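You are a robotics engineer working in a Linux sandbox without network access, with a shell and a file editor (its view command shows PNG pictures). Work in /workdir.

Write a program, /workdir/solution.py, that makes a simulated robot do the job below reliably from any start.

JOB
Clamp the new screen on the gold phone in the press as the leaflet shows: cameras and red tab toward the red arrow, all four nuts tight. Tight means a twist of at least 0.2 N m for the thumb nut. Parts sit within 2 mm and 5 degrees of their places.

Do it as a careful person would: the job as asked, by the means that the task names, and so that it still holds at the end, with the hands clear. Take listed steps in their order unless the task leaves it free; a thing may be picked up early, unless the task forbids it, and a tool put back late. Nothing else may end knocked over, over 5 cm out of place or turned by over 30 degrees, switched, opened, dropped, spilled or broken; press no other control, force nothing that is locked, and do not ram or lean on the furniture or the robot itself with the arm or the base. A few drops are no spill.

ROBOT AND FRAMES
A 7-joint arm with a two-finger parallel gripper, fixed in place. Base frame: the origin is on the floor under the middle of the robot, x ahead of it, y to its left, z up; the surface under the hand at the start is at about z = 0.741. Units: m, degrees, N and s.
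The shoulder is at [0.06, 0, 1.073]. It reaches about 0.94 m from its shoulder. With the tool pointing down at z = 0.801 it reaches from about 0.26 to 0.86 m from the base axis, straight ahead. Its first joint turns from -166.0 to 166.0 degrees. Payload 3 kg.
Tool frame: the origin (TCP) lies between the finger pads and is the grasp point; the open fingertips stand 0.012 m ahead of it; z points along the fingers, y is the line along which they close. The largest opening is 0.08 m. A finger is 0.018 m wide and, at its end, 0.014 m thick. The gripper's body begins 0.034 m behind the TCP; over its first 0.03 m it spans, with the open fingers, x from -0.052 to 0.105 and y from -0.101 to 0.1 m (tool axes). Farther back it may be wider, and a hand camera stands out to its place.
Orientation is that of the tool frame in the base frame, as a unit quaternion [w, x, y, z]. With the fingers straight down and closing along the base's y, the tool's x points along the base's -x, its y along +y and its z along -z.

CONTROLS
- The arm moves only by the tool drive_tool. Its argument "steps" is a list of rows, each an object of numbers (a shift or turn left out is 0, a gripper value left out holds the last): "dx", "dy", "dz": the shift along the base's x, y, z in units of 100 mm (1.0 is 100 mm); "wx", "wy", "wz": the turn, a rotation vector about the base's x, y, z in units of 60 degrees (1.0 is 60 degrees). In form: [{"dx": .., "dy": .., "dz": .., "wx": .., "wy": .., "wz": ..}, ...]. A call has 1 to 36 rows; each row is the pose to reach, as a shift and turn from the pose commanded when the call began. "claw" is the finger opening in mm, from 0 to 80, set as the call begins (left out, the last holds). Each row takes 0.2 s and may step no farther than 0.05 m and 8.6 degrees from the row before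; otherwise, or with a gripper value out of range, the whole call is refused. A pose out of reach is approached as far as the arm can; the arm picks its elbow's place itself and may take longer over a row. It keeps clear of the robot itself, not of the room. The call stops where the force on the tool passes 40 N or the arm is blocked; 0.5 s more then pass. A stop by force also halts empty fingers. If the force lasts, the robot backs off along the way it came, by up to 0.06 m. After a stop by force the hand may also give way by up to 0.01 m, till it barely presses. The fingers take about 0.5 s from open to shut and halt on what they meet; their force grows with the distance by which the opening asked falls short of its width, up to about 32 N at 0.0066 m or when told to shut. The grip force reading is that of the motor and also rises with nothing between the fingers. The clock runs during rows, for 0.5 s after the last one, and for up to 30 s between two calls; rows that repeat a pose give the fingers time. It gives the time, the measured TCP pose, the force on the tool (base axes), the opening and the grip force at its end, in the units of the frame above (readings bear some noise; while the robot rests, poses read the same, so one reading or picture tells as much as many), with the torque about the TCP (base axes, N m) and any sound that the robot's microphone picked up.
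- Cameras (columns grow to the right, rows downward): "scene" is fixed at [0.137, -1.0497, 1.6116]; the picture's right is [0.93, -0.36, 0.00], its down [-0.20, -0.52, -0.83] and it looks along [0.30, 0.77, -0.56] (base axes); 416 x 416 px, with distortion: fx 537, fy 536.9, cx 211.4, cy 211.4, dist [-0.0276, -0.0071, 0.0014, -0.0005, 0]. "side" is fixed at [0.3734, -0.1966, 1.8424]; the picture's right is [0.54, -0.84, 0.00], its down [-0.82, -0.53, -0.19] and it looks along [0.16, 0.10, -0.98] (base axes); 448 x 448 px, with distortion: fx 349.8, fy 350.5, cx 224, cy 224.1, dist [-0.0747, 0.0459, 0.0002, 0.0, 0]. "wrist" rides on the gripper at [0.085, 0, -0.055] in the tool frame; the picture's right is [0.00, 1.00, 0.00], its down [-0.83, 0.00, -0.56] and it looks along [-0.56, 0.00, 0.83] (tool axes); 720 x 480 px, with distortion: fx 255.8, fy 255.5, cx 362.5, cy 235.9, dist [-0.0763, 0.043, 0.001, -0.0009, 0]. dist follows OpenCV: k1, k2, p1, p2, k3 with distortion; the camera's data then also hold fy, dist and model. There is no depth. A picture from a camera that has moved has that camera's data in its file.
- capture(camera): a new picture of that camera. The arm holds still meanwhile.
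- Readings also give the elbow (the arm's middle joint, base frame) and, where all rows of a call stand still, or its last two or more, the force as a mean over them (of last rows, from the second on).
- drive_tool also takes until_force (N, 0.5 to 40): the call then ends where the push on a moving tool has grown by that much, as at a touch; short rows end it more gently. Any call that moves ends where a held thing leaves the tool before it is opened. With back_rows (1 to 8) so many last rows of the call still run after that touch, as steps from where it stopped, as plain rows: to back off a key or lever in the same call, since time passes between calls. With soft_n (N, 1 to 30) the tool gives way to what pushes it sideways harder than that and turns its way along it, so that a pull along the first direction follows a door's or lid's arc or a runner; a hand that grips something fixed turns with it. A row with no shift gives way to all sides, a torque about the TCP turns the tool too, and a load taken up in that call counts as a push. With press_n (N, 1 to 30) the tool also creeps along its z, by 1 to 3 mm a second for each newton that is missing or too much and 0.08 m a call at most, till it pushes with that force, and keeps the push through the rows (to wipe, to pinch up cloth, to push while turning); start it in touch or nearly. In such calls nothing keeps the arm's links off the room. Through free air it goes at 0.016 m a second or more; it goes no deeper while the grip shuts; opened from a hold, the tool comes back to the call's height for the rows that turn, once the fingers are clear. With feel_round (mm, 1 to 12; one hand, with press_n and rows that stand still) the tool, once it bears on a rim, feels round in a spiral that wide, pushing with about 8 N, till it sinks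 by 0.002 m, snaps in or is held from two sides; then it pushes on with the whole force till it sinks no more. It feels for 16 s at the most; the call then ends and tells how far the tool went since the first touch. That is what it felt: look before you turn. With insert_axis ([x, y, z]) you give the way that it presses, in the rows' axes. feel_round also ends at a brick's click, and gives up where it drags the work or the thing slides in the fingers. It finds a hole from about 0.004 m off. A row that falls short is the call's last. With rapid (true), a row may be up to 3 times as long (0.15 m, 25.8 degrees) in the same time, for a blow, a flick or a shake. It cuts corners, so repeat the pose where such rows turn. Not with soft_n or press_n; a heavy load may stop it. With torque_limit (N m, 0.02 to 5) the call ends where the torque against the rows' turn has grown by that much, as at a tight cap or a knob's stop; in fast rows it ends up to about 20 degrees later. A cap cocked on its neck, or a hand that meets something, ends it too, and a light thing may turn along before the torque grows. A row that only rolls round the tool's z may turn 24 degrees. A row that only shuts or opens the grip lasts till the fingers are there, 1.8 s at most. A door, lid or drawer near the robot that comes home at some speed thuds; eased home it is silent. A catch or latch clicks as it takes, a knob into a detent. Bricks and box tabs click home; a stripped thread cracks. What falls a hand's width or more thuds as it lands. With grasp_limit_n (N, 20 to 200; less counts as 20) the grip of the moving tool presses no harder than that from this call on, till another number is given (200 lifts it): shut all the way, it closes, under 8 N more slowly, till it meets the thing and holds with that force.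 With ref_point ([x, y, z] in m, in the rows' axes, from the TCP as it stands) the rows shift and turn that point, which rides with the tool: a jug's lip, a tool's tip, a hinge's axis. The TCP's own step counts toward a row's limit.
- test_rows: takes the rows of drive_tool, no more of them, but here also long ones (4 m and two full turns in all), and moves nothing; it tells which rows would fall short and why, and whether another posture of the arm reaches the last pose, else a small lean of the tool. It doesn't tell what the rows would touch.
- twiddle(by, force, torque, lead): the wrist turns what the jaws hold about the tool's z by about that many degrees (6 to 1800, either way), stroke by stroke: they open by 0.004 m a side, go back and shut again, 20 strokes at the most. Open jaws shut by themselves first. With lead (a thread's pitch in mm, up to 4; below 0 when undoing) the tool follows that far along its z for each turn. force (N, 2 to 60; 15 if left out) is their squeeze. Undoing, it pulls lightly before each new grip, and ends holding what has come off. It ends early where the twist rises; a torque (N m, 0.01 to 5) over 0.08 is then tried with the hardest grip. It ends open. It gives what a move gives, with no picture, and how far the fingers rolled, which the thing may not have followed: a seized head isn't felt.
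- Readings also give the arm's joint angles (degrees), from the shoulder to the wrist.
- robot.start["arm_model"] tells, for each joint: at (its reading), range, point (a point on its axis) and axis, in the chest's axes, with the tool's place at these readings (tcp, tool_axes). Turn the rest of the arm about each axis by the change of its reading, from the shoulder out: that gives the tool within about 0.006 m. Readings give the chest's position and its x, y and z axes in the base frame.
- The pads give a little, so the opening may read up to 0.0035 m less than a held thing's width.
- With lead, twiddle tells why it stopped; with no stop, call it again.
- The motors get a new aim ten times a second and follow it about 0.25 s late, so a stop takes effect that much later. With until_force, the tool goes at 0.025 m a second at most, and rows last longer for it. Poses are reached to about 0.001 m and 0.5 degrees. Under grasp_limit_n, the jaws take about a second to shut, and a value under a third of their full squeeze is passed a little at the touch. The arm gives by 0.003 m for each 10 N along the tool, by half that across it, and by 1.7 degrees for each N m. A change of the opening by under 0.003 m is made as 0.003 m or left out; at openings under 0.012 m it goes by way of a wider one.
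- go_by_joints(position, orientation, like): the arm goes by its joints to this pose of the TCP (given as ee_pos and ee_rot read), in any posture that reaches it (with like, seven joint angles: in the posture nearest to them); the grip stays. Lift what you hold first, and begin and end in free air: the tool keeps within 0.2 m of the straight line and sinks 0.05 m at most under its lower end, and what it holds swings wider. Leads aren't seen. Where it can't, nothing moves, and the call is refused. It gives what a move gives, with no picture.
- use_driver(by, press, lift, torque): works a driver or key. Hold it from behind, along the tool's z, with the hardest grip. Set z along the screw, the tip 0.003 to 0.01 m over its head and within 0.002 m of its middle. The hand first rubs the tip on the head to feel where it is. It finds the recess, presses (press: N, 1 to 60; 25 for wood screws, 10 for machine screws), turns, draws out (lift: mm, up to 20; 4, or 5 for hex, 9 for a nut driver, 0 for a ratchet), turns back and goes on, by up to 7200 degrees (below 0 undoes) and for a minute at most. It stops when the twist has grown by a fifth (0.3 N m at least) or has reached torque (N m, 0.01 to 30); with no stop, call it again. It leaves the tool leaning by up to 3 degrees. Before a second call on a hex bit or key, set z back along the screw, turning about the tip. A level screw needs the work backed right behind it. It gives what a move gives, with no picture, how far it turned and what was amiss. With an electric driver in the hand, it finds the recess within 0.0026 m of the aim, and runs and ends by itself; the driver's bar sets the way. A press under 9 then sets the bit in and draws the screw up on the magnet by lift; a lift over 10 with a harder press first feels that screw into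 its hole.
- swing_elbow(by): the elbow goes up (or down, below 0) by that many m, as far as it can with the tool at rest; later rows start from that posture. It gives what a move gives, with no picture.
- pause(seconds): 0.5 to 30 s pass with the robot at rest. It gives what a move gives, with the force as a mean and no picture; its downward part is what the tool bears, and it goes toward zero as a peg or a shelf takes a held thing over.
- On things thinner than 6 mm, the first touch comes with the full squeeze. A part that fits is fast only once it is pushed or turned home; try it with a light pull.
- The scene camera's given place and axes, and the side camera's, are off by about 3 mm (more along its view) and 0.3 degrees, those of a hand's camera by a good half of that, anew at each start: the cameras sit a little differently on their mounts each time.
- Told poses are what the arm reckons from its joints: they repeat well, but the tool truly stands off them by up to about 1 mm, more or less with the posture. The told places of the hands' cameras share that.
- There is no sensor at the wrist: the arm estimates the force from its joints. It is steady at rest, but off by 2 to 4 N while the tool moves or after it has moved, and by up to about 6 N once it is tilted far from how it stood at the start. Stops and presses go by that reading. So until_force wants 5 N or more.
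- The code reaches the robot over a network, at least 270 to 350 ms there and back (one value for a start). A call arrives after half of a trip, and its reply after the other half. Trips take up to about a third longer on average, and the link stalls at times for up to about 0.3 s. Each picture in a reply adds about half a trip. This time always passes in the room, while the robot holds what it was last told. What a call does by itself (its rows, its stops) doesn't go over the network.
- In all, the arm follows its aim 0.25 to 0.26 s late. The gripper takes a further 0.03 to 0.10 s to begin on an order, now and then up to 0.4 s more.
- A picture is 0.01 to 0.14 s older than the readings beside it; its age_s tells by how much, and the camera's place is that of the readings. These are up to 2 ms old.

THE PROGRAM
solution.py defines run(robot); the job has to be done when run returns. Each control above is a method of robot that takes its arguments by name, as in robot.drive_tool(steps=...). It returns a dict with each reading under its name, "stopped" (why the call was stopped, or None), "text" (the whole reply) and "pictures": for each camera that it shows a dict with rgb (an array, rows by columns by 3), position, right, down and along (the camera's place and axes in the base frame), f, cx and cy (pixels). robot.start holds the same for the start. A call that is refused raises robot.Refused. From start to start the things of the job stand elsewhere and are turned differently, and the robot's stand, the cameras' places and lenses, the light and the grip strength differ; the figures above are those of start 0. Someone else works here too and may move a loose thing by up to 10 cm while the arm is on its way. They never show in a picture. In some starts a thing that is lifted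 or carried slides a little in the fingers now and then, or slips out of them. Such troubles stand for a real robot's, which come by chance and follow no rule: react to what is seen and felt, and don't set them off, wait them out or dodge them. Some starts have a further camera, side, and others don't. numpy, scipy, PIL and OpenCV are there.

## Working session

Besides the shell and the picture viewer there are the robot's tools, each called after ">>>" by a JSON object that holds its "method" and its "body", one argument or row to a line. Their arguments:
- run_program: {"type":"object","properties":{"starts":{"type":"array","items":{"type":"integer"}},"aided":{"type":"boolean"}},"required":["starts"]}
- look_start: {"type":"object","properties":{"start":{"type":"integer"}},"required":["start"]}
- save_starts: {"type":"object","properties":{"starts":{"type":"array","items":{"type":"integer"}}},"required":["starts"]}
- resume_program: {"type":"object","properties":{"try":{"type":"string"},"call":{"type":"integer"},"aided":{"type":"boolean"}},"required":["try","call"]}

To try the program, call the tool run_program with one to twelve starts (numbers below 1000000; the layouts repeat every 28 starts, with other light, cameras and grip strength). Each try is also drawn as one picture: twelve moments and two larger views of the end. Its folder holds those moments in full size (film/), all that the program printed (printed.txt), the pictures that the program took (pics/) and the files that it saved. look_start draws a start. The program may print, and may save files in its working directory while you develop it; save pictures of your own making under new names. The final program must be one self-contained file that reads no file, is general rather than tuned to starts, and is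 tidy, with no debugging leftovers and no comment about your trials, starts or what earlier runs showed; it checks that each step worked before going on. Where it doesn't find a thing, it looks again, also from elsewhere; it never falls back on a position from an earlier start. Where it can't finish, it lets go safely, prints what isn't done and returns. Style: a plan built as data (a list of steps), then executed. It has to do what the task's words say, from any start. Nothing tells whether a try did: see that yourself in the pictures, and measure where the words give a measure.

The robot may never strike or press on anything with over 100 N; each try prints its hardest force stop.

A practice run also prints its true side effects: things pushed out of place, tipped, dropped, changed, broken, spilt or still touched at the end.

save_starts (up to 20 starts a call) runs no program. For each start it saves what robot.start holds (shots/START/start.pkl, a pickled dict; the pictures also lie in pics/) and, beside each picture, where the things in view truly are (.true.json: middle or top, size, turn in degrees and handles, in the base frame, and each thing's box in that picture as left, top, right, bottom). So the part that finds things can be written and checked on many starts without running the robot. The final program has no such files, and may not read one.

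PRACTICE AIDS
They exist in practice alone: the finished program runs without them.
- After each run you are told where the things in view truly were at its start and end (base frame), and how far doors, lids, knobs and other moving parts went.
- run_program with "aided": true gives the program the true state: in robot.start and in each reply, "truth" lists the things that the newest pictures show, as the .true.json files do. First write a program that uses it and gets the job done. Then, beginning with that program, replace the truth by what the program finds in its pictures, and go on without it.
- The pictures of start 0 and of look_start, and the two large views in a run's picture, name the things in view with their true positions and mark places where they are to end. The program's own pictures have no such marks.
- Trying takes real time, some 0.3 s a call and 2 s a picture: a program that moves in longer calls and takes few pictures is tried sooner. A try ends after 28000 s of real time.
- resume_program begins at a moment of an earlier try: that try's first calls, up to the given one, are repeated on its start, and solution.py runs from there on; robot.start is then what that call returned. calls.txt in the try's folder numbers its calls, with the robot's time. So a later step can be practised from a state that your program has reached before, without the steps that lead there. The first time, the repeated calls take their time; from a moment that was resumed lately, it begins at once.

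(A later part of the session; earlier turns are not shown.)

```bash
cd /workdir && ls -la . src dev && cat mk.sh && cat src/a_head.py src/b_shape.py
```

```text
.:
total 104
drwxr-xr-x  9 agent agent  4096 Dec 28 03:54 .
drwxr-xr-x 22 root  root   4096 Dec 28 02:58 ..
drwxr-xr-x  2 agent agent  4096 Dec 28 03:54 dev
-rwxr-xr-x  1 agent agent   107 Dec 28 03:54 mk.sh
drwxr-xr-x  2 agent agent  4096 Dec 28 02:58 pics
drwxr-xr-x 21 agent agent  4096 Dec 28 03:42 runs
drwxr-xr-x 30 agent agent  4096 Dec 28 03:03 shots
-rw-r--r--  1 agent agent 62445 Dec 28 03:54 solution.py
drwxr-xr-x  2 agent agent  4096 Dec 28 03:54 src
drwxr-xr-x  3 agent agent  4096 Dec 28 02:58 start0
drwxr-xr-x  2 agent agent  4096 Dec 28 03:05 view

dev:
total 120
drwxr-xr-x 2 agent agent 4096 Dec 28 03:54 .
drwxr-xr-x 9 agent agent 4096 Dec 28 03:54 ..
-rw-r--r-- 1 agent agent 3139 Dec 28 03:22 ba.py
-rw-r--r-- 1 agent agent 1417 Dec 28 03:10 cam0.py
-rw-r--r-- 1 agent agent 2997 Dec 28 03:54 dbg.py
-rw-r--r-- 1 agent agent 1632 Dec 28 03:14 e3.py
-rw-r--r-- 1 agent agent 3383 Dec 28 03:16 e4.py
-rw-r--r-- 1 agent agent  309 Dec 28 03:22 e5.py
-rw-r--r-- 1 agent agent 1451 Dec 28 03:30 e6.py
-rw-r--r-- 1 agent agent  954 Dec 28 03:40 e7.py
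-rw-r--r-- 1 agent agent 1930 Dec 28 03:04 explore1.py
-rw-r--r-- 1 agent agent 2827 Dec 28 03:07 explore2.py
-rw-r--r-- 1 agent agent 1078 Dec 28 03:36 lay.py
-rw-r--r-- 1 agent agent 1276 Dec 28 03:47 lib.py
-rw-r--r-- 1 agent agent 2095 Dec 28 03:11 models0.py
-rw-r--r-- 1 agent agent  498 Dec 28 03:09 mont.py
-rw-r--r-- 1 agent agent  564 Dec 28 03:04 summ.py
-rw-r--r-- 1 agent agent  473 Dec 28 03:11 t1.py
-rw-r--r-- 1 agent agent  766 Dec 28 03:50 t10.py
-rw-r--r-- 1 agent agent  454 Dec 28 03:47 t11.py
-rw-r--r-- 1 agent agent 1552 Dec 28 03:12 t2.py
-rw-r--r-- 1 agent agent 2107 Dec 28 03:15 t3.py
-rw-r--r-- 1 agent agent  853 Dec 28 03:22 t4.py
-rw-r--r-- 1 agent agent  571 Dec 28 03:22 t5.py
-rw-r--r-- 1 agent agent  943 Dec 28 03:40 t6.py
-rw-r--r-- 1 agent agent  248 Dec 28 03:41 t7.py
-rw-r--r-- 1 agent agent 1159 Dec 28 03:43 t8.py
-rw-r--r-- 1 agent agent 1168 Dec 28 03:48 t9.py
-rw-r--r-- 1 agent agent  591 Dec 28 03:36 truth.py
-rw-r--r-- 1 agent agent 2136 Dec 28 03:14 xarm.py

src:
total 84
drwxr-xr-x 2 agent agent  4096 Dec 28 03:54 .
drwxr-xr-x 9 agent agent  4096 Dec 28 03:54 ..
-rw-r--r-- 1 agent agent  2088 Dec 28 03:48 a_head.py
-rw-r--r-- 1 agent agent  8689 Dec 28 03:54 b_shape.py
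-rw-r--r-- 1 agent agent 15614 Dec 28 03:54 c_vision.py
-rw-r--r-- 1 agent agent  8234 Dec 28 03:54 d_arm.py
-rw-r--r-- 1 agent agent 11089 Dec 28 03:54 e_bench.py
-rw-r--r-- 1 agent agent 12873 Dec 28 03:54 f_job.py
-rw-r--r-- 1 agent agent   861 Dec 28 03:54 z_plan.py
#!/bin/sh
cat src/*.py "$@" > solution.py && python3 -c "import ast;ast.parse(open('solution.py').read())"
"""Clamp a new screen on the gold phone in the press, in the leaflet's order.

Lengths are in metres and angles in degrees. A pose is a 4 x 4 matrix. The frame of a part has
its origin in the middle of its underside, x along its length and z up. On the press base, the
phone and the screen, -x is the end with the arrow, the cameras and the red tab.
"""
import copy
import itertools
from dataclasses import dataclass
from typing import NamedTuple

import cv2
import numpy as np
from scipy import ndimage
from scipy.spatial import ConvexHull
from scipy.spatial.transform import Rotation

MM = 0.001
UP = np.array([0.0, 0.0, 1.0])


class Trouble(Exception):
    """A step did not work out."""


# ---------------------------------------------------------------------------------------------
# Poses
# ---------------------------------------------------------------------------------------------

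def pose(position=(0, 0, 0), turn=(0, 0, 0)):
    """The pose with this position and rotation vector."""
    result = np.eye(4)
    result[:3, :3] = Rotation.from_rotvec(turn, degrees=True).as_matrix()
    result[:3, 3] = position
    return result


def level(position, heading=0.0):
    return pose(position, (0, 0, heading))


def inverse(frame):
    return np.linalg.inv(frame)


def apply(frame, points):
    return np.asarray(points) @ frame[:3, :3].T + frame[:3, 3]


def shifted(frame, shift):
    return pose(shift) @ frame


def turn_between(first, second):
    """The rotation vector, in the outer frame's axes, that turns the first pose into the second."""
    return Rotation.from_matrix(second[:3, :3] @ first[:3, :3].T).as_rotvec(degrees=True)


def gap_between(first, second):
    return np.linalg.norm(second[:3, 3] - first[:3, 3])


def yaw_of(frame):
    return np.degrees(np.arctan2(frame[1, 0], frame[0, 0]))


def tilt_of(frame):
    return np.degrees(np.arccos(np.clip(frame[2, 2], -1, 1)))


def wrap(angle, period=360.0):
    return (angle + period / 2) % period - period / 2


def unit(vectors):
    return vectors / np.linalg.norm(vectors, axis=-1, keepdims=True)


# ---------------------------------------------------------------------------------------------
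# Shapes of the parts
# ---------------------------------------------------------------------------------------------

# Mixes of red, green and blue that are higher inside a contour than outside it.
ANY = (0.0, 0.0, 0.0)
DARK = (-0.58, -0.58, -0.58)
LIGHT = (0.58, 0.58, 0.58)
BLUE = (-0.3, -0.7, 1.0)
YELLOW = (0.9, 0.0, -0.9)
GREEN = (-0.4, 1.0, -0.6)
RED = (1.0, -0.7, -0.3)


def oblong(length, width, radius=0.0, at=(0, 0)):
    """The corners of a rounded rectangle, counter-clockwise, in millimetres."""
    corners = []
    for quarter, sign in enumerate(((1, 1), (-1, 1), (-1, -1), (1, -1))):
        centre = np.multiply(sign, (length / 2 - radius, width / 2 - radius)) + at
        for angle in (quarter + np.linspace(0, 1, 6 if radius else 1)) * np.pi / 2:
            corners.append(centre + radius * np.array([np.cos(angle), np.sin(angle)]))
    return np.array(corners)


def circle(diameter, at=(0, 0), sides=24):
    angles = np.arange(sides) * 2 * np.pi / sides
    return np.c_[np.cos(angles), np.sin(angles)] * diameter / 2 + at


class Shape:
    """Convex solids, with the edges along which a picture of them is measured."""

    def __init__(self):
        self.solids, self.corners, self.edges = [], [], []

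    def solid(self, corners):
        corners = np.asarray(corners) * MM
        self.corners.append(corners)
        self.solids.append(np.unique(ConvexHull(corners).equations.round(8), axis=0))
        return self

    def line(self, start, end, colour, is_mark):
        length = np.linalg.norm(end - start)
        count = max(1, round(length / 2.3))
        for share in (np.arange(count) + 0.5) / count:
            point = (start + share * (end - start)) * MM
            self.edges.append(np.r_[point, (end - start) / length, colour, is_mark])

    def contour(self, outline, height, colour, is_mark=True):
        """A level contour. A mark counts wherever it is seen, any other only as silhouette."""
        ring = np.c_[outline, np.full(len(outline), height)]
        for start, end in zip(ring, np.roll(ring, -1, axis=0)):
            self.line(start, end, colour, is_mark)
        return self

    def prism(self, outline, bottom, top, colour=None):
        """An upright solid. With a colour, its silhouette is measured too."""
        self.solid([(x, y, z) for x, y in outline for z in (bottom, top)])
        if colour is not None:
            self.contour(outline, top, colour, False).contour(outline, bottom, colour, False)
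            for corner in outline:
                self.line(np.r_[corner, bottom], np.r_[corner, top], colour, False)
        return self

    def depth(self, frame, origin, rays):
        """How far along each ray the shape at this pose is met; infinite where it is not."""
        origin, rays = apply(inverse(frame), origin), rays @ frame[:3, :3]
        nearest = np.full(len(rays), np.inf)
        for planes in self.solids:
            rate = rays @ planes[:, :3].T + 1e-12
            reach = -(planes[:, :3] @ origin + planes[:, 3]) / rate
            enter = np.where(rate < 0, reach, 0).max(axis=1)
            leave = np.where(rate > 0, reach, np.inf).min(axis=1)
            nearest = np.where(enter < leave, np.minimum(nearest, enter), nearest)
        return nearest


def hand_shape(opening):
    """The fingers and the gripper's body in the tool frame, drawn a little large."""
    shape, half = Shape(), opening / MM / 2
    for side in (-1, 1):
        shape.solid([(x, side * (half + y), z) for x in (-11, 11)
                     for y, z in ((-1.5, 13), (15, 13), (-1.5, -10), (21, -10))])
        shape.solid([(x, side * (half + y), z) for x in (-13, 13)
                     for y, z in ((-1, -8), (19, -6), (-1, -36), (30, -36))])
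    return shape.prism(oblong(44, 210), -100, -33)


FIRM, GENTLE = 200, 20          # limits of the grip force
SIGNS = np.array([(1, 1), (-1, -1), (-1, 1), (1, -1)])
POSTS = SIGNS * (56, 45)


def base_shape():
    shape = Shape().prism(oblong(180, 124, 7.5), 0, 15)
    shape.contour(oblong(180, 124, 7.5), 15, ANY, is_mark=False)
    shape.contour([(-87.5, 0), (-74, -13.6), (-74, 13.6)], 15, RED)
    for post in POSTS:
        shape.prism(circle(6, post, 12), 15, 76.5).contour(circle(10.6, post, 12), 17.7, LIGHT)
    return shape


def mould_shape():
    shape = Shape().prism(oblong(135.2, 44), 1, 10.3, BLUE)
    for sign in SIGNS:
        shape.prism(oblong(23.2, 18.8, at=sign * (56, 25.1)), 1, 10.3, BLUE)
        shape.prism(oblong(23.2, 4.8, at=sign * (56, 32.1)), 1, 26.2, BLUE)
        shape.prism(oblong(4.8, 18.8, at=sign * (65.2, 25.1)), 1, 26.2, BLUE)
    for x in (-44, 44):
        shape.contour(circle(6.4, (x, 0), 16), 10.3, DARK)
    return shape


def phone_shape():
    shape = Shape().prism(oblong(124.2, 58.4, 7.7), 0, 7.5)
    shape.contour(oblong(124.2, 58.4, 7.7), 7.5, ANY, is_mark=False)
    for length, width, at in ((51.4, 38.3, (11.1, 0)), (16.4, 26.3, (-29.7, 7)),
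                              (11.9, 20.3, (50.5, 0))):
        shape.contour(oblong(length, width, at=at), 7.5, LIGHT)
    for y in (2.4, -12.7):
        shape.contour(circle(8.5, (-49.4, y), 12), 7.5, DARK)
    return shape


def screen_shape():
    shape = Shape().prism(oblong(123.9, 57.6, 7.8), 0, 3)
    shape.contour(oblong(123.9, 57.6, 7.8), 3, ANY, is_mark=False)
    return shape.contour(oblong(14, 23.3, 3, (-53, 0)), 3, RED)


def pad_shape():
    return Shape().prism(oblong(123.4, 57.4, 8), 1.2, 9.4, YELLOW)


def plate_shape():
    shape = Shape().prism(oblong(144, 116, 6), 0, 8).prism(oblong(60, 15.5, 2.5), 8, 26)
    shape.contour(oblong(144, 116, 6), 8, ANY, is_mark=False)
    for post in POSTS:
        shape.contour(circle(6.9, post, 16), 8, DARK)
    return shape


def buffer_shape():
    return Shape().prism(circle(17.7), 1.3, 15.5, GREEN).contour(circle(6.5), 15.5, DARK)


def nut_shape():
    shape = Shape().prism(circle(26.9), 5.9, 14.4, YELLOW).prism(circle(16), 0, 6)
    return shape.contour(circle(6), 15.1, DARK)


def leaflet_shape():
    """The sheet, with the origin in the middle of its lower edge and z out of its face."""
    outline = oblong(420, 297, at=(0, 150))
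    return Shape().prism(outline, -10, 0).contour(outline, 0, LIGHT)


@dataclass(frozen=True, eq=False)
class Kind:
    """What a part looks like and how it is handled. The lengths are in millimetres."""
    name: str
    shape: Shape
    period: int                 # the turn after which it is the same again; 0 for a round part
    hues: tuple                 # of the patch by which it is spotted; empty for a dark patch
    patch: tuple                # that patch's length, width and height over the underside
    usual_share: float = 0.9    # of its edge points that agree with a right fit
    red_mark: tuple = ()
    grips: tuple = ()           # (x, y, z, heading, width)
    force: int = FIRM
    seat: float = 0             # the height of its underside in the press
    hover: float = 20           # how far over the seat it is lined up

    @property
    def turns(self):
        return [level((0, 0, 0), turn) for turn in range(0, 360, self.period or 15)]


def grips_across(height, width, step, headings=(0,)):
    return tuple((step * x, 0, height, heading, width) for x in range(-2, 3) for heading in headings)


BRACKET_GRIPS = tuple((65.2 * x, 17.5 * y, 26, 90, 4.8) for x, y in SIGNS)

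LEAFLET = leaflet_shape()
WALL = Shape().prism(oblong(1400, 60, at=(0, 205)), 0, 500)
REST = Shape().prism(oblong(104, 46), -14, 0)
BASE = Kind("press base", base_shape(), 360, (), (180, 124, 15), red_mark=(-79, 0, 15))
MOULD = Kind("mould", mould_shape(), 180, (207, 240), (135, 69, 15), 0.8,
             grips=grips_across(13.5, 44, 12) + BRACKET_GRIPS, seat=15)
PHONE = Kind("phone", phone_shape(), 360, (33, 178), (121, 55, 7),
             grips=grips_across(10, 58.4, 11, (0, 180)), seat=25.3)
SCREEN = Kind("screen", screen_shape(), 360, (), (124, 58, 3), red_mark=(-53, 0, 3),
              grips=grips_across(11, 57.6, 11, (0, 180)), force=GENTLE, seat=33.3)
PAD = Kind("pad", pad_shape(), 180, (18, 36), (123, 57, 8), 0.8,
           grips=grips_across(14, 57.4, 11), force=GENTLE, seat=36)
PLATE = Kind("plate", plate_shape(), 180, (), (60, 18, 20), 0.85,
             grips=grips_across(22, 15.5, 10) + ((0, 0, 22, 90, 60),), seat=46, hover=37)
BUFFER = Kind("buffer", buffer_shape(), 0, (105, 170), (20, 18, 10), 0.8,
              grips=((0, 0, 15.5, 0, 17.7),), force=GENTLE, seat=54, hover=29)
NUT = Kind("nut", nut_shape(), 0, (35, 65), (28, 27, 11), 0.75,
           grips=((0, 0, 15.5, 0, 26.9),), seat=75.5, hover=8)
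```

```bash
cd /workdir && cat src/c_vision.py
```

```text
# ---------------------------------------------------------------------------------------------
# Measuring poses in pictures
# ---------------------------------------------------------------------------------------------

class View:
    """A picture with its camera. The camera frame has x to the right, y down and z ahead."""

    def __init__(self, picture):
        self.image = np.asarray(picture["rgb"], np.float32)
        self.told = pose(picture["position"])
        axes = np.c_[picture["right"], picture["down"], picture["along"]]
        self.told[:3, :3] = Rotation.from_matrix(axes).as_matrix()
        self.frame = self.told
        self.focal = np.array([picture["f"], picture.get("fy", picture["f"])])
        self.centre = np.array([picture["cx"], picture["cy"]])
        self.dist = np.r_[picture.get("dist", ()), np.zeros(5)][:5]
        self.blockers = []

    def pixels(self, local):
        """Where points given in the camera frame show."""
        depth = np.maximum(local[..., 2], 1e-4)
        x, y = np.clip(local[..., 0] / depth, -3, 3), np.clip(local[..., 1] / depth, -3, 3)
        k1, k2, p1, p2, k3 = self.dist
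        square = x * x + y * y
        bounded = np.minimum(square, 2 * np.sum((self.centre / self.focal) ** 2))
        gain = 1 + bounded * (k1 + bounded * (k2 + bounded * k3))
        u = x * gain + 2 * p1 * x * y + p2 * (square + 2 * x * x)
        v = y * gain + 2 * p2 * x * y + p1 * (square + 2 * y * y)
        return np.stack([u, v], -1) * self.focal + self.centre

    def project(self, points):
        return self.pixels(apply(inverse(self.frame), points))

    def rays(self, pixels):
        """The directions in which these pixels look."""
        plain = (np.reshape(pixels, (-1, 1, 2)) - self.centre) / self.focal
        local = cv2.undistortPoints(plain, np.eye(3), self.dist)[:, 0]
        return unit(np.c_[local, np.ones(len(local))]) @ self.frame[:3, :3].T

    def contains(self, pixels, margin=0):
        size = np.array(self.image.shape[1::-1])
        return ((pixels >= margin) & (pixels <= size - 1 - margin)).all(axis=-1)

    def sample(self, pixels):
        pixels = pixels.astype(np.float32)
        return cv2.remap(self.image, pixels[..., 0], pixels[..., 1], cv2.INTER_CUBIC,
                         borderMode=cv2.BORDER_REPLICATE)

    def hidden(self, points, blockers=()):
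        """Which points lie behind the hand or behind one of the (shape, pose) blockers."""
        eye = self.frame[:3, 3]
        hidden = np.zeros(len(points), bool)
        for shape, frame in [*self.blockers, *blockers]:
            hidden |= shape.depth(frame, eye, points - eye) < 0.998
        return hidden

    def shows(self, points, blockers=()):
        return self.contains(self.project(points), 4) & ~self.hidden(points, blockers)


def visible_edges(view, shape, frame, blockers):
    """The edge points that the view shows: own coordinates, pixels, outward normals, colours."""
    edges = np.asarray(shape.edges)
    points, along = apply(frame, edges[:, :3]), edges[:, 3:6] @ frame[:3, :3].T
    eye = view.frame[:3, 3]
    keep = view.contains(view.project(points), 6)
    keep[keep] = shape.depth(frame, eye, points[keep] - eye) > 0.994
    edges, points, along = edges[keep], points[keep], along[keep]
    rays, is_mark = points - eye, edges[:, 9] > 0
    across = unit(np.cross(rays, along)) * np.linalg.norm(rays, axis=1)[:, None] / view.focal[0]

    def free(offset):
        return np.isinf(shape.depth(frame, eye, rays + offset * across))

    one_side, other_side = free(0.03) & free(3), free(-0.03) & free(-3)
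    keep = is_mark | (one_side != other_side)
    across[~is_mark & other_side] *= -1
    for offset in (-3, 3):
        keep &= ~view.hidden(points + offset * across, blockers)
        keep &= ~is_mark | (shape.depth(frame, eye, rays + offset * across) > 0.96)
    points, along, across = points[keep], along[keep], across[keep]
    pixels = view.project(points)
    normals = unit(view.project(points + 1e-4 * along) - pixels)[:, ::-1] * (1, -1)
    normals *= np.sign(np.sum(normals * (view.project(points + across) - pixels), 1))[:, None]
    return edges[keep, :3], pixels, normals, edges[keep, 6:9]


def match_edges(view, shape, frame, blockers, reach):
    """Find the shape's edges within reach pixels of where the pose puts them.

    Returns their own coordinates, the pixels found, the normals and weights (0 where none).
    """
    local, pixels, normals, colours = visible_edges(view, shape, frame, blockers)
    if not len(local):
        return local, pixels, normals, np.zeros(0)
    offsets = np.arange(-reach - 2.5, reach + 2.6, 0.5)
    lines = pixels[:, None] + offsets[:, None] * normals[:, None]
    along = normals[:, None, ::-1] * (1, -1)
    profiles = sum(view.sample(lines + step * along) for step in (-1, 0, 1)) / 3
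    slopes = -2 * ndimage.gaussian_filter1d(profiles, 1.4, axis=1, order=1, mode="nearest")
    strength = np.where(colours.any(axis=1)[:, None], np.einsum("nkc,nc->nk", slopes, colours),
                        np.linalg.norm(slopes, axis=2))
    peaks = (strength > np.roll(strength, 1, 1)) & (strength >= np.roll(strength, -1, 1))
    peaks &= np.abs(offsets) <= reach
    score = peaks * np.sqrt(np.maximum(strength, 0)) * np.exp(-0.7 * (offsets / reach) ** 2)
    best, rows = np.clip(score.argmax(axis=1), 1, len(offsets) - 2), np.arange(len(local))
    before, top, after = (strength[rows, best + step] for step in (-1, 0, 1))
    found = offsets[best] + 0.25 * (before - after) / np.minimum(before - 2 * top + after, -1e-6)
    weights = np.clip((top - 2.5) / 8, 0, 1) * (score.max(axis=1) > 0)
    return local, pixels + np.clip(found, -reach, reach)[:, None] * normals, normals, weights


def solve(errors, weights, spread, values, scale):
    """Robust least squares; the values are drawn toward zero with the given spreads."""
    for _ in range(4):
        now = errors(values)
        slopes = np.array([errors(values + 1e-3 * step) - now for step in np.eye(len(values))]).T
        slopes *= 1e3
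        trust = weights / (1 + (now / scale) ** 2) ** 2
        normal = slopes.T @ (slopes * trust[:, None]) + np.diag(1 / spread ** 2)
        values = values - np.linalg.solve(normal, slopes.T @ (trust * now) + values / spread ** 2)
    return values


def nudge(values):
    """The small motion given as three millimetres and three degrees."""
    return pose(values[:3] * MM, values[3:6])


class Fit(NamedTuple):
    frame: np.ndarray
    share: float = 0.0          # of the visible edge points, those that agree with the pose
    count: int = 0
    correction: np.ndarray = np.eye(4)

    def suits(self, kind):
        return self.share > kind.usual_share - 0.27 and self.count > 24


def fit(views, shape, guess, spread, blockers=(), reaches=(8, 5, 3, 2), start=0.0):
    """Fit a pose near the guess. The spread tells how far it may be off, along and about its axes.

    With six more spreads, a correction of the camera's place on the hand is fitted as well.
    """
    spread, calibrating = np.asarray(spread, float), len(spread) > 6
    values, views = start * spread, [copy.copy(view) for view in views]
    for reach in reaches:
        matches = [match_edges(view, shape, guess @ nudge(values), blockers, reach)
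                   for view in views]
        weights = np.concatenate([match[3] for match in matches] + [[]])
        if np.count_nonzero(weights) < 12:
            return Fit(guess)

        def errors(trial):
            parts = []
            for view, (local, found, normals, _) in zip(views, matches):
                camera = view.told @ nudge(trial[6:]) if calibrating else view.frame
                pixels = view.pixels(apply(inverse(camera) @ guess @ nudge(trial), local))
                parts.append(np.sum((pixels - found) * normals, axis=1))
            return np.concatenate(parts)

        values = solve(errors, weights, spread, values, max(0.6, reach / 3))
        for view in views if calibrating else ():
            view.frame = view.told @ nudge(values[6:])
    agree = (np.abs(errors(values)) < 0.8) & (weights > 0)
    correction = nudge(values[6:]) if calibrating else np.eye(4)
    return Fit(guess @ nudge(values), agree.mean(), agree.sum(), correction)


def best_fit(views, shape, guess, spread, blockers=(), enough=0.88):
    """A fit can lock onto a neighbouring edge, so a poor one is tried again from all round."""
    best = fit(views, shape, guess, spread, blockers, (4, 3, 2))
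    axes = np.eye(len(spread))[np.flatnonzero(np.asarray(spread[:6]) > 1.5)]
    for start in [0.0, *(sign * axis for axis in axes for sign in (0.8, -0.8))]:
        if best.share >= enough:
            break
        best = max(best, fit(views, shape, guess, spread, blockers, start=start),
                   key=lambda result: result.share * result.count)
    return best


# ---------------------------------------------------------------------------------------------
# Finding parts in pictures
# ---------------------------------------------------------------------------------------------

def patches(view, hues):
    """The outlines of the patches with these hues, or of the dark ones, at several thresholds."""
    smooth = cv2.GaussianBlur(view.image / 255, (0, 0), 0.7)
    hue, saturation, value = cv2.split(cv2.cvtColor(smooth, cv2.COLOR_RGB2HSV))
    if hues:
        masks = [(hue > hues[0]) & (hue < hues[1]) & (saturation > least)
                 for least in (0.4, 0.25, 0.14)]
        masks = [ndimage.binary_closing(mask, iterations=2) for mask in masks]
    else:
        masks = [ndimage.binary_opening(value < share * np.median(value))
                 for share in (0.38, 0.48, 0.58, 0.7, 0.85)]
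    for mask in masks:
        outlines, _ = cv2.findContours(mask.astype(np.uint8), cv2.RETR_LIST, cv2.CHAIN_APPROX_NONE)
        yield from (cv2.convexHull(outline) for outline in outlines if len(outline) > 16)


def guesses(view, kind, heights):
    """Level poses, at these heights, at which a patch of the kind's colour and size shows."""
    eye, room, found = view.frame[:3, 3], 12 + 2 * kind.patch[2], []
    for outline, height in itertools.product(patches(view, kind.hues), heights):
        rays = view.rays(outline)
        if rays[:, 2].max() > -0.4 or height > eye[2] - 0.06:
            continue
        points = eye + rays * (height + kind.patch[2] * MM - eye[2]) / rays[:, 2:]
        middle, size, angle = cv2.minAreaRect((points[:, :2] / MM).astype(np.float32))
        excess = np.sort(size)[::-1] - kind.patch[:2]
        guess = level([*np.multiply(middle, MM), height], angle + 90 * (size[1] > size[0]))
        if (excess > -5 - 0.1 * np.array(kind.patch[:2])).all() and (excess < room).all():
            if all(gap_between(guess, other) > 3 * MM for other in found):
                found.append(guess)
    return found


def marked(views, kind, frame):
    """Whether the red mark, if the kind has one, shows where this pose puts it."""
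    if not kind.red_mark:
        return True
    mark = apply(frame, np.array([kind.red_mark]) * MM)
    colours = [view.sample(view.project(mark)[None])[0, 0] for view in views if view.shows(mark)[0]]
    return any(red - green > 0.1 * red + 8 + 2 * abs(green - blue) for red, green, blue in colours)


def leeway(kind, shift, rise, tilt, turn):
    """The spread of a fit for this kind; a round part has no heading."""
    return [shift, shift, rise, tilt, tilt, turn if kind.period else 0.01]


def find(views, kind, heights, blockers=(), plausible=lambda frame: True):
    """The fits for every place where a part of this kind shows in the views, the best first."""
    found = []

    def is_new(frame):
        return all(gap_between(frame, other.frame) > 0.7 * kind.patch[1] * MM for other in found)

    for view in views:
        for guess in filter(plausible, guesses(view, kind, heights)):
            middle = apply(guess, [[0, 0, kind.patch[2] * MM]])
            if not is_new(guess) or view.hidden(middle, blockers)[0]:
                continue
            spread = leeway(kind, 10, 8 if kind.period else 1, 0.3, 10)
            options = [fit([view], kind.shape, guess @ level((0, 0, 0), turn), spread, blockers)
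                       for turn in ((0, 180) if kind.period == 360 else (0,))]
            options = [option for option in options
                       if option.share > 0.45 and marked([view], kind, option.frame)]
            if options:
                frame = max(options, key=lambda option: option.share).frame
                near = sorted((other for other in views if other.shows(middle, blockers)[0]),
                              key=lambda other: gap_between(other.frame, frame))[:4]
                result = best_fit(near, kind.shape, frame, leeway(kind, 4, 4, 1, 2), blockers,
                                  kind.usual_share - 0.05)
                if result.suits(kind) and is_new(result.frame) and plausible(result.frame):
                    found.append(result)
    return sorted(found, key=lambda result: -result.share)


def tracked_points(first, second):
    """The places of the corners that can be followed from one view into the other."""
    before, after = (cv2.cvtColor(view.image.astype(np.uint8), cv2.COLOR_RGB2GRAY)
                     for view in (first, second))
    corners = cv2.goodFeaturesToTrack(before, 1200, 0.005, 4)
    if corners is None:
        return np.zeros((0, 3))
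    rays = first.rays(corners)
    ends = np.array(second.project(first.frame[:3, 3] + 0.4 * rays)[:, None], np.float32, order="C")
    ends, status, _ = cv2.calcOpticalFlowPyrLK(before, after, corners, ends, winSize=(13, 13),
                                               maxLevel=2, flags=cv2.OPTFLOW_USE_INITIAL_FLOW)
    others = second.rays(ends)
    normals = np.cross(rays, others)
    baseline = second.frame[:3, 3] - first.frame[:3, 3]
    ranges = np.sum(np.cross(baseline, others) * normals, 1) / (np.sum(normals ** 2, 1) + 1e-12)
    points = first.frame[:3, 3] + ranges[:, None] * rays
    misses = np.linalg.norm(second.project(points) - ends[:, 0], axis=1)
    return points[(status[:, 0] > 0) & (misses < 0.8) & (ranges > 0.15) & (ranges < 0.8)]


def find_leaflet(views, base):
    """The leaflet's pose, or None: its print gives its plane, its edges the place in that plane."""
    points = tracked_points(*views) - base[:3, 3]
    points = points[(points[:, 2] > 0.015) & (points[:, 2] < 0.3)
                    & (np.linalg.norm(points[:, :2], axis=1) < 0.5)]
    if len(points) < 40:
        return None
    trios = points[np.random.default_rng(0).integers(len(points), size=(600, 3))]
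    normals = unit(np.cross(trios[:, 1] - trios[:, 0], trios[:, 2] - trios[:, 0]) + 1e-12)
    on_plane = np.abs(normals @ points.T - np.sum(normals * trios[:, 0], 1)[:, None]) < 4 * MM
    points = points[on_plane[np.argmax(on_plane.sum(axis=1) * (np.abs(normals[:, 2]) < 0.75))]]
    middle = np.median(points, axis=0)
    normal = np.linalg.svd(points - points.mean(axis=0), full_matrices=False)[2][2]
    normal *= np.sign(normal[2])
    across = unit(np.cross(UP, normal))
    slope = np.cross(normal, across)
    sheet = pose(base[:3, 3] + middle - slope * middle[2] / max(slope[2], 0.1))
    sheet[:3, :3] = np.c_[across, slope, normal]
    sheet = sheet @ pose((0, 0, normal @ (points.mean(axis=0) - middle)))
    fits = [fit(views, LEAFLET, sheet @ pose((offset, 0, 0)), [15, 5, 4, 1, 1, 0.3])
            for offset in np.arange(-0.12, 0.121, 0.02)]
    best = max(fits, key=lambda result: result.count)
    return best.frame if best.share > 0.65 else None
```

```bash
cd /workdir && cat src/d_arm.py src/e_bench.py
```

```text
# ---------------------------------------------------------------------------------------------
# The arm
# ---------------------------------------------------------------------------------------------

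SHOULDER = np.array([0.06, 0.0, 1.073])
DOWN = pose(turn=(0, 180, 0))
FULL_STRETCH = 0.712        # from the shoulder to the wrist, with a little to spare
MIDDLE_TWIST = 45           # the hand's heading against the arm's, with the last joint centred


def azimuth(point):
    return np.degrees(np.arctan2(point[1] - SHOULDER[1], point[0] - SHOULDER[0]))


def radius(point):
    return np.hypot(point[0] - SHOULDER[0], point[1] - SHOULDER[1])


def polar(angle, distance, height):
    return apply(level([*SHOULDER[:2], height], angle), [distance, 0, 0])


def hand(position, heading, lean=0.0, roll=0.0):
    """A downward tool pose. The camera looks along the heading; a lean swings the tips that way."""
    return level(position, heading) @ pose(turn=(0, -lean, 0)) @ pose(turn=(roll, 0, 0)) @ DOWN


def twist(tool):
    """How far the last joint is from the middle of its range."""
    return wrap(yaw_of(tool @ DOWN) - azimuth(tool[:3, 3]) - MIDDLE_TWIST)


def stretch(tool):
    """The distance from the shoulder to the wrist at this tool pose."""
    offset = apply(inverse(tool), SHOULDER) + (0, 0, 0.207)
    return np.hypot(np.hypot(offset[0], offset[1]) - 0.088, offset[2])


def in_reach(tool):
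    return stretch(tool) < FULL_STRETCH and radius(tool[:3, 3]) > 0.24 and abs(twist(tool)) < 150


def route(start, goal, step):
    """Poses that lead round the shoulder to the goal, turning the way that the wrist can."""
    def numbers(tool):
        point, upright = tool[:3, 3], tool @ DOWN
        _, pitch, roll = Rotation.from_matrix(upright[:3, :3]).as_euler("ZYX", degrees=True)
        return np.array([azimuth(point), radius(point), point[2], twist(tool), -pitch, roll])

    first, change = numbers(start), numbers(goal) - numbers(start)
    arc = np.radians(change[0]) * (first[1] + max(change[1], 0))
    turn = np.hypot(abs(change[0] + change[3]) + abs(change[5]), change[4])
    count = int(max(1, np.ceil(np.hypot(arc, np.hypot(*change[1:3])) / step), np.ceil(turn / 8)))
    states = first + np.outer(np.arange(1, count + 1) / count, change)
    return [hand(polar(*state[:3]), state[0] + state[3] + MIDDLE_TWIST, *state[4:])
            for state in states]


class Arm:
    """Moves are made from the measured pose, so that errors do not add up."""

    def __init__(self, robot):
        self.robot = robot
        self.note(robot.start)
        self.mount = inverse(self.tool) @ View(robot.start["pictures"]["wrist"]).told
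        self.correction = np.eye(4)

    def note(self, reply):
        w, x, y, z = reply["ee_rot"]
        self.tool = pose(reply["ee_pos"], Rotation.from_quat([x, y, z, w]).as_rotvec(degrees=True))
        self.opening, self.stopped = reply["opening"], reply["stopped"]

    def follow(self, poses, **options):
        rows = []
        for frame in poses:
            shift, turn = frame[:3, 3] - self.tool[:3, 3], turn_between(self.tool, frame)
            values = map(float, np.r_[shift / 0.1, turn / 60])
            rows.append(dict(zip(("dx", "dy", "dz", "wx", "wy", "wz"), values)))
        self.note(self.robot.drive_tool(steps=rows, **options))

    def move(self, goal, step=0.04, **options):
        """Go to the goal through free air."""
        for _ in range(5):
            poses = route(self.tool, goal, step)
            self.follow((poses + poses[-1:])[:20], **options)
            if self.stopped:
                raise Trouble(f"the arm was stopped ({self.stopped})")
            turn = np.linalg.norm(turn_between(self.tool, goal))
            if gap_between(self.tool, goal) < 2 * MM and turn < 1.5:
                return
        raise Trouble("the arm does not reach a pose")

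    def lift(self, height, step=0.02):
        self.move(shifted(self.tool, height * UP), step)

    def creep(self, goal, force):
        """Go down onto the goal, slowly, until something pushes back. Returns whether it did."""
        height = self.tool[2, 3] - goal[2, 3]
        heights = np.linspace(height, 0, int(np.clip(abs(height) / (4 * MM), 2, 30)) + 1)[1:]
        self.follow([shifted(goal, height * UP) for height in heights], until_force=force)
        return bool(self.stopped)

    def open(self, width):
        self.follow([self.tool], claw=min(80.0, width / MM))

    def shut(self, force):
        self.follow([self.tool], claw=0, grasp_limit_n=force)

    def look(self):
        """A wrist picture. Its axes are told more finely than those of the tool."""
        view = View(self.robot.capture(camera="wrist")["pictures"]["wrist"])
        self.tool[:3, :3] = view.told[:3, :3] @ self.mount[:3, :3].T
        view.told = self.tool @ self.mount
        view.frame = view.told @ self.correction
        view.blockers = [(hand_shape(self.opening), self.tool.copy())]
        return view


# ---------------------------------------------------------------------------------------------
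# Room for the hand
# ---------------------------------------------------------------------------------------------

def box_points(x, y, z, spacing=5):
    """Points on the faces of a box, whose spans are given in millimetres."""
    axes = [np.linspace(*span, int(np.ceil(np.ptp(span) / spacing)) + 1) for span in (x, y, z)]
    points = np.stack(np.meshgrid(*axes), -1).reshape(-1, 3)
    return points[((points == points.min(0)) | (points == points.max(0))).any(axis=1)] * MM


BODY_POINTS = np.vstack([
    box_points((-22, 22), (-101, 101), (-60, -30)), box_points((-28, 28), (-101, 101), (-115, -60)),
    box_points((-56, -28), (-15, 15), (-84, -43)), box_points((28, 85), (-8, 8), (-100, -66)),
    box_points((74, 100), (-15, 15), (-85, -45)), box_points((100, 113), (-15, 15), (-80, -53)),
    box_points((-47, 47), (-90, 47), (-210, -112), spacing=15)])
FINGER_POINTS = np.vstack([
    box_points((-9, 9), (0, 15), (-2, 12), 4), box_points((-10, 10), (0, 20), (-14, -2)),
    box_points((-11.5, 11.5), (0, 28), (-34, -14))])


def hand_points(opening):
    finger = FINGER_POINTS + (0, opening / 2, 0)
    return np.vstack([BODY_POINTS, finger, finger * (1, -1, 1)])


def shape_points(shape):
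    corners = np.vstack(shape.corners) / MM
    return box_points(*zip(corners.min(axis=0), corners.max(axis=0)))


class Relief:
    """The heights of some (shape, pose) things seen from above, grown sideways by some margins."""
    CELL = 2 * MM

    def __init__(self, things, floor, margins=(3, 6, 10, 16)):
        outlines = [apply(frame, np.vstack(shape.corners))[:, :2] for shape, frame in things]
        self.origin = np.vstack(outlines).min(axis=0) - 0.03
        heights = np.full(self.cells(np.vstack(outlines).max(axis=0) + 0.03), floor, np.float32)
        sky = 500 * UP
        for (shape, frame), outline in zip(things, outlines):
            low, high = self.cells(outline.min(axis=0)), self.cells(outline.max(axis=0))
            cells = np.mgrid[low[0]:high[0] + 1, low[1]:high[1] + 1].reshape(2, -1)
            ground = np.c_[self.origin + cells.T * self.CELL, np.full(cells.shape[1], floor)]
            tops = sky[2] + (floor - sky[2]) * shape.depth(frame, sky, ground - sky)
            heights[tuple(cells)] = np.maximum(heights[tuple(cells)], tops)
        self.grown = {0: heights}
        for margin in margins:
            size = 2 * int(np.ceil(margin * MM / self.CELL)) + 1
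            kernel = cv2.getStructuringElement(cv2.MORPH_ELLIPSE, (size, size))
            self.grown[margin] = cv2.dilate(heights, kernel)

    def cells(self, points):
        return np.rint((points[..., :2] - self.origin) / self.CELL).astype(int)

    def height(self, points, margin=0):
        heights = self.grown[margin]
        return heights[tuple(np.clip(self.cells(points), 0, np.array(heights.shape) - 1).T)]

    def room(self, points):
        """The widest margin with which the points can come straight down here; 0 if none."""
        widest = 0
        for margin in list(self.grown)[1:]:
            if (points[:, 2] < self.height(points, margin)).any():
                break
            widest = margin
        return widest


# ---------------------------------------------------------------------------------------------
# The bench: what lies where, and how to get at it
# ---------------------------------------------------------------------------------------------

TABLE = 0.741               # roughly; the press base gives the true height
PARTS = {MOULD: 1, PAD: 1, PHONE: 1, SCREEN: 1, PLATE: 1, BUFFER: 4, NUT: 4}
FINGER_GAP = 14 * MM        # how much wider than a part the fingers open

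# Rounds of (turn from the base, radius, height over the table, twist, lean) to look from.
OUTLOOKS = [
    [(25, 0.37, 0.26, 0, 0), (0, 0.37, 0.26, 0, 0), (-25, 0.37, 0.26, 0, 0),
     (-22, 0.62, 0.26, 0, 5), (0, 0.62, 0.26, 0, 5), (22, 0.62, 0.26, 0, 5)],
    [(38, 0.5, 0.3, 0, -10), (12, 0.7, 0.29, 0, -10), (-12, 0.7, 0.29, 0, -10),
     (-38, 0.5, 0.3, 0, -10), (-12, 0.33, 0.28, 0, -15), (12, 0.33, 0.28, 0, -15)],
    [(15, 0.7, 0.28, 80, 0), (0, 0.45, 0.24, 80, 0), (0, 0.45, 0.24, -70, 0),
     (-15, 0.7, 0.28, -70, 0), (0, 0.7, 0.28, 170, -15)],
]


@dataclass(eq=False)
class Part:
    kind: Kind
    frame: np.ndarray


class Grasp(NamedTuple):
    cost: float
    frame: np.ndarray       # the part's pose, in the one of its equal turns that the grasp is for
    grip: np.ndarray        # the tool's pose in the part's frame
    width: float
    plain: bool             # upright and central enough to put the part into the press


def strain(tool, points, relief):
    """How awkward a tool pose is; infinite where it is out of reach or there is no room."""
    room = relief.room(apply(tool, points)) if in_reach(tool) else 0
    if not room:
        return np.inf
    return 12 / room + (twist(tool) / 100) ** 4 + max(0, stretch(tool) - 0.69) / 0.02


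def grasps(kind, frame, relief):
    """The ways to take a part at this pose, the best first."""
    itself, found = Relief([(kind.shape, np.eye(4))], -1, margins=(1,)), []
    for (x, y, z, heading, width), lean, roll in itertools.product(
            kind.grips, range(-32, 33, 8), (0, -7, 7) if kind in (PHONE, SCREEN, PAD) else (0,)):
        points = hand_points(width * MM + FINGER_GAP)
        grip = hand(np.array([x, y, z]) * MM, heading, lean, roll)
        grip[2, 3] += max(0, (z - 12) * MM - apply(grip, points[len(BODY_POINTS):])[:, 2].min())
        if not itself.room(apply(grip, points)):
            continue
        plain = y == 0 and (abs(lean) <= 16 if kind.period else lean == 0)
        for turn in kind.turns:
            cost = abs(x) / 12 + abs(lean) / 6 + abs(roll) + (width == 60)
            cost += strain(frame @ turn @ grip, points, relief)
            if cost < np.inf:
                found.append(Grasp(cost, frame @ turn, grip, width * MM, plain))
    return sorted(found, key=lambda grasp: grasp.cost)


def easiest(frames, grip, width, relief):
    """Of these poses for a held part, the one that suits the hand best, as (strain, pose)."""
    points = hand_points(width + FINGER_GAP)
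    return min(((strain(frame @ grip, points, relief), frame) for frame in frames),
               key=lambda option: option[0])


def seat_of(kind, post=None):
    """A part's place in the frame of the base."""
    return pose(np.r_[(0, 0) if post is None else POSTS[post], kind.seat] * MM)


class Bench:
    """Keeps track of the things on the bench, and moves the hand clear of them."""

    def __init__(self, robot):
        self.arm = Arm(robot)
        self.base = self.leaflet = None
        self.loose, self.rests = [], []
        self.fitted = {}            # (kind, post): pose in the frame of the base
        self.held = None            # a part whose frame is its pose in the tool frame
        self.held_width = 0.0

    @property
    def table(self):
        return TABLE if self.base is None else self.base[2, 3]

    def press(self):
        return [(BASE.shape, self.base)] + [(kind.shape, self.base @ frame)
                                            for (kind, _), frame in self.fitted.items()]

    def fixtures(self):
        """The rests, the leaflet and the wall behind it."""
        if self.leaflet is None:
            return self.rests
        wall = level(self.leaflet[:3, 3], yaw_of(self.leaflet))
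        return self.rests + [(LEAFLET, self.leaflet), (WALL, wall)]

    def things(self, without=None):
        return self.press() + self.fixtures() + [(part.kind.shape, part.frame)
                                                 for part in self.loose if part is not without]

    def relief(self, without=None):
        return Relief(self.things(without), self.table - 4 * MM)

    def travel(self, goal, opening=None):
        """Rise, go over whatever is on the way, and come down onto the goal."""
        arm, height = self.arm, self.table + 0.2
        if self.base is not None:
            points, relief = hand_points(max(arm.opening, opening or 0)), self.relief()
            if self.held:
                load = apply(self.held.frame, shape_points(self.held.kind.shape))
                points = np.vstack([points, load])
            path = [apply(tool, points) - tool[2, 3] * UP
                    for tool in [arm.tool] + route(arm.tool, goal, 0.012)]
            height = 0.02 + max((relief.height(place, 16) - place[:, 2]).max() for place in path)
        if height > arm.tool[2, 3] + 3 * MM:
            arm.lift(height - arm.tool[2, 3])
        over = shifted(goal, max(0, height - goal[2, 3]) * UP)
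        arm.move(over, 0.03 if self.held else 0.045,
                 **({} if opening is None else {"claw": min(80.0, opening / MM)}))
        if over[2, 3] > goal[2, 3]:
            arm.move(goal, 0.02)
        self.check_hold()

    def check_hold(self):
        if self.held and not -5 * MM < self.arm.opening - self.held_width < 4 * MM:
            raise Trouble(f"the {self.held.kind.name} is not in the fingers")

    def look_from(self, angle, distance, height, turn=0, lean=0):
        self.travel(hand(polar(angle, distance, self.table + height), angle + turn, lean),
                    None if self.held else 0.08)
        return self.look()

    def look(self):
        view = self.arm.look()
        if self.held:
            view.blockers.append((self.held.kind.shape, self.arm.tool @ self.held.frame))
        return view

    def find_base(self):
        """Look round, from the hand's side outward, until the base shows."""
        start = azimuth((self.arm.tool if self.base is None else self.base)[:3, 3])
        angles = sorted({*range(-90, 91, 30), start}, key=lambda angle: abs(angle - start))
        for (distance, height, lean), angle in itertools.product(
                [(0.5, 0.29, 10), (0.62, 0.3, 0), (0.38, 0.26, 0)], angles):
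            views = [self.look_from(angle, distance, height, lean=lean)]
            if (PLATE, None) in self.fitted:
                seat = self.fitted[PLATE, None]
                found = [result.frame @ turn @ inverse(seat) for turn in PLATE.turns
                         for result in find(views, PLATE, [self.table + seat[2, 3]])]
                found = [frame for frame in found if marked(views, BASE, frame)]
            else:
                found = [result.frame for result in find(views, BASE, [self.table])]
            if found:
                self.base = level([*found[0][:2, 3], self.table], yaw_of(found[0]))
                return
        raise Trouble("the press base is nowhere to be seen")

    def calibrate(self):
        """Measure the base, and the camera's place on the hand, from all round."""
        angle, distance = azimuth(self.base[:3, 3]), min(radius(self.base[:3, 3]) - 0.03, 0.7)
        views = [self.look_from(angle, distance, 0.145, turn, lean)
                 for turn, lean in ((-80, 0), (-80, 20), (0, 0), (0, -20), (80, 0))]
        result = best_fit(views, BASE.shape, self.base,
                          [5, 5, 3, 0.02, 0.02, 2, 3, 3, 3, 0.3, 0.3, 0.3])
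        if result.share < 0.82 or not marked(views, BASE, result.frame):
            raise Trouble("the pictures of the base do not agree")
        self.base, self.arm.correction = result.frame, result.correction

    def find_leaflet(self):
        """The leaflet stands close behind the press, so the hand has to know it to keep off it."""
        for turn, distance, lean in ((0, 0.58, 35), (0, 0.5, 25), (12, 0.6, 35), (-12, 0.6, 35)):
            angle = azimuth(self.base[:3, 3]) + turn
            views = [self.look_from(angle + side, distance, 0.26, -side, lean) for side in (2, -2)]
            self.leaflet = find_leaflet(views, self.base)
            if self.leaflet is not None:
                return
        raise Trouble("the leaflet is nowhere to be seen")

    def missing(self, kind):
        return (PARTS[kind] - sum(fitted is kind for fitted, _ in self.fitted)
                - sum(part.kind is kind for part in [*self.loose, self.held] if part))

    def find_parts(self):
        """Find all the parts that are not in the press yet."""
        views, loose = [], []
        for outlooks in OUTLOOKS:
            views += [self.look_from(azimuth(self.base[:3, 3]) + turn, *rest)
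                      for turn, *rest in outlooks]
            self.loose = loose
            for kind in PARTS:
                self.spot(views[::-1], kind)
            if not any(self.missing(kind) for kind in PARTS):
                return

    def spot(self, views, kind):
        """Add what is missing of this kind: on its rest, on the table or, if fallen, on the press."""
        rest = self.table + 14 * MM
        layers = [self.table + (layer.seat + (layer is MOULD) * 10) * MM
                  for layer in (MOULD, PHONE, SCREEN, PLATE, BUFFER)]
        for heights in ([rest] * (kind in (PHONE, SCREEN)) + [self.table], layers):
            if not self.missing(kind):
                return
            relief = self.relief()

            def plausible(frame):
                under = np.maximum(relief.height(frame[:3, 3]), self.table)
                return (gap_between(frame, self.base) < 0.62 and radius(frame[:3, 3]) > 0.24
                        and -5 * MM < frame[2, 3] - under < (20 if kind.period else 5) * MM)

            for result in find(views, kind, heights, self.things(), plausible)[:self.missing(kind)]:
                frame = result.frame
                if kind in (PHONE, SCREEN) and abs(frame[2, 3] - rest) < 6 * MM:
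                    self.rests = self.rests + [(REST, level([*frame[:2, 3], rest], yaw_of(frame)))]
                    frame[2, 3] = rest
                elif abs(frame[2, 3] - self.table) < 5 * MM and tilt_of(frame) < 4:
                    frame = level([*frame[:2, 3], self.table], yaw_of(frame))
                self.loose.append(Part(kind, frame))

    def measure_base(self, views):
        """Correct the pose of the base from close by; find it anew if it has been moved."""
        result = best_fit(views, BASE.shape, self.base, [2, 2, 0.05, 0.02, 0.02, 0.3],
                          self.things()[1:], 0.8)
        if not result.suits(BASE):
            raise Trouble("the base is not where it was")
        self.base = result.frame
```

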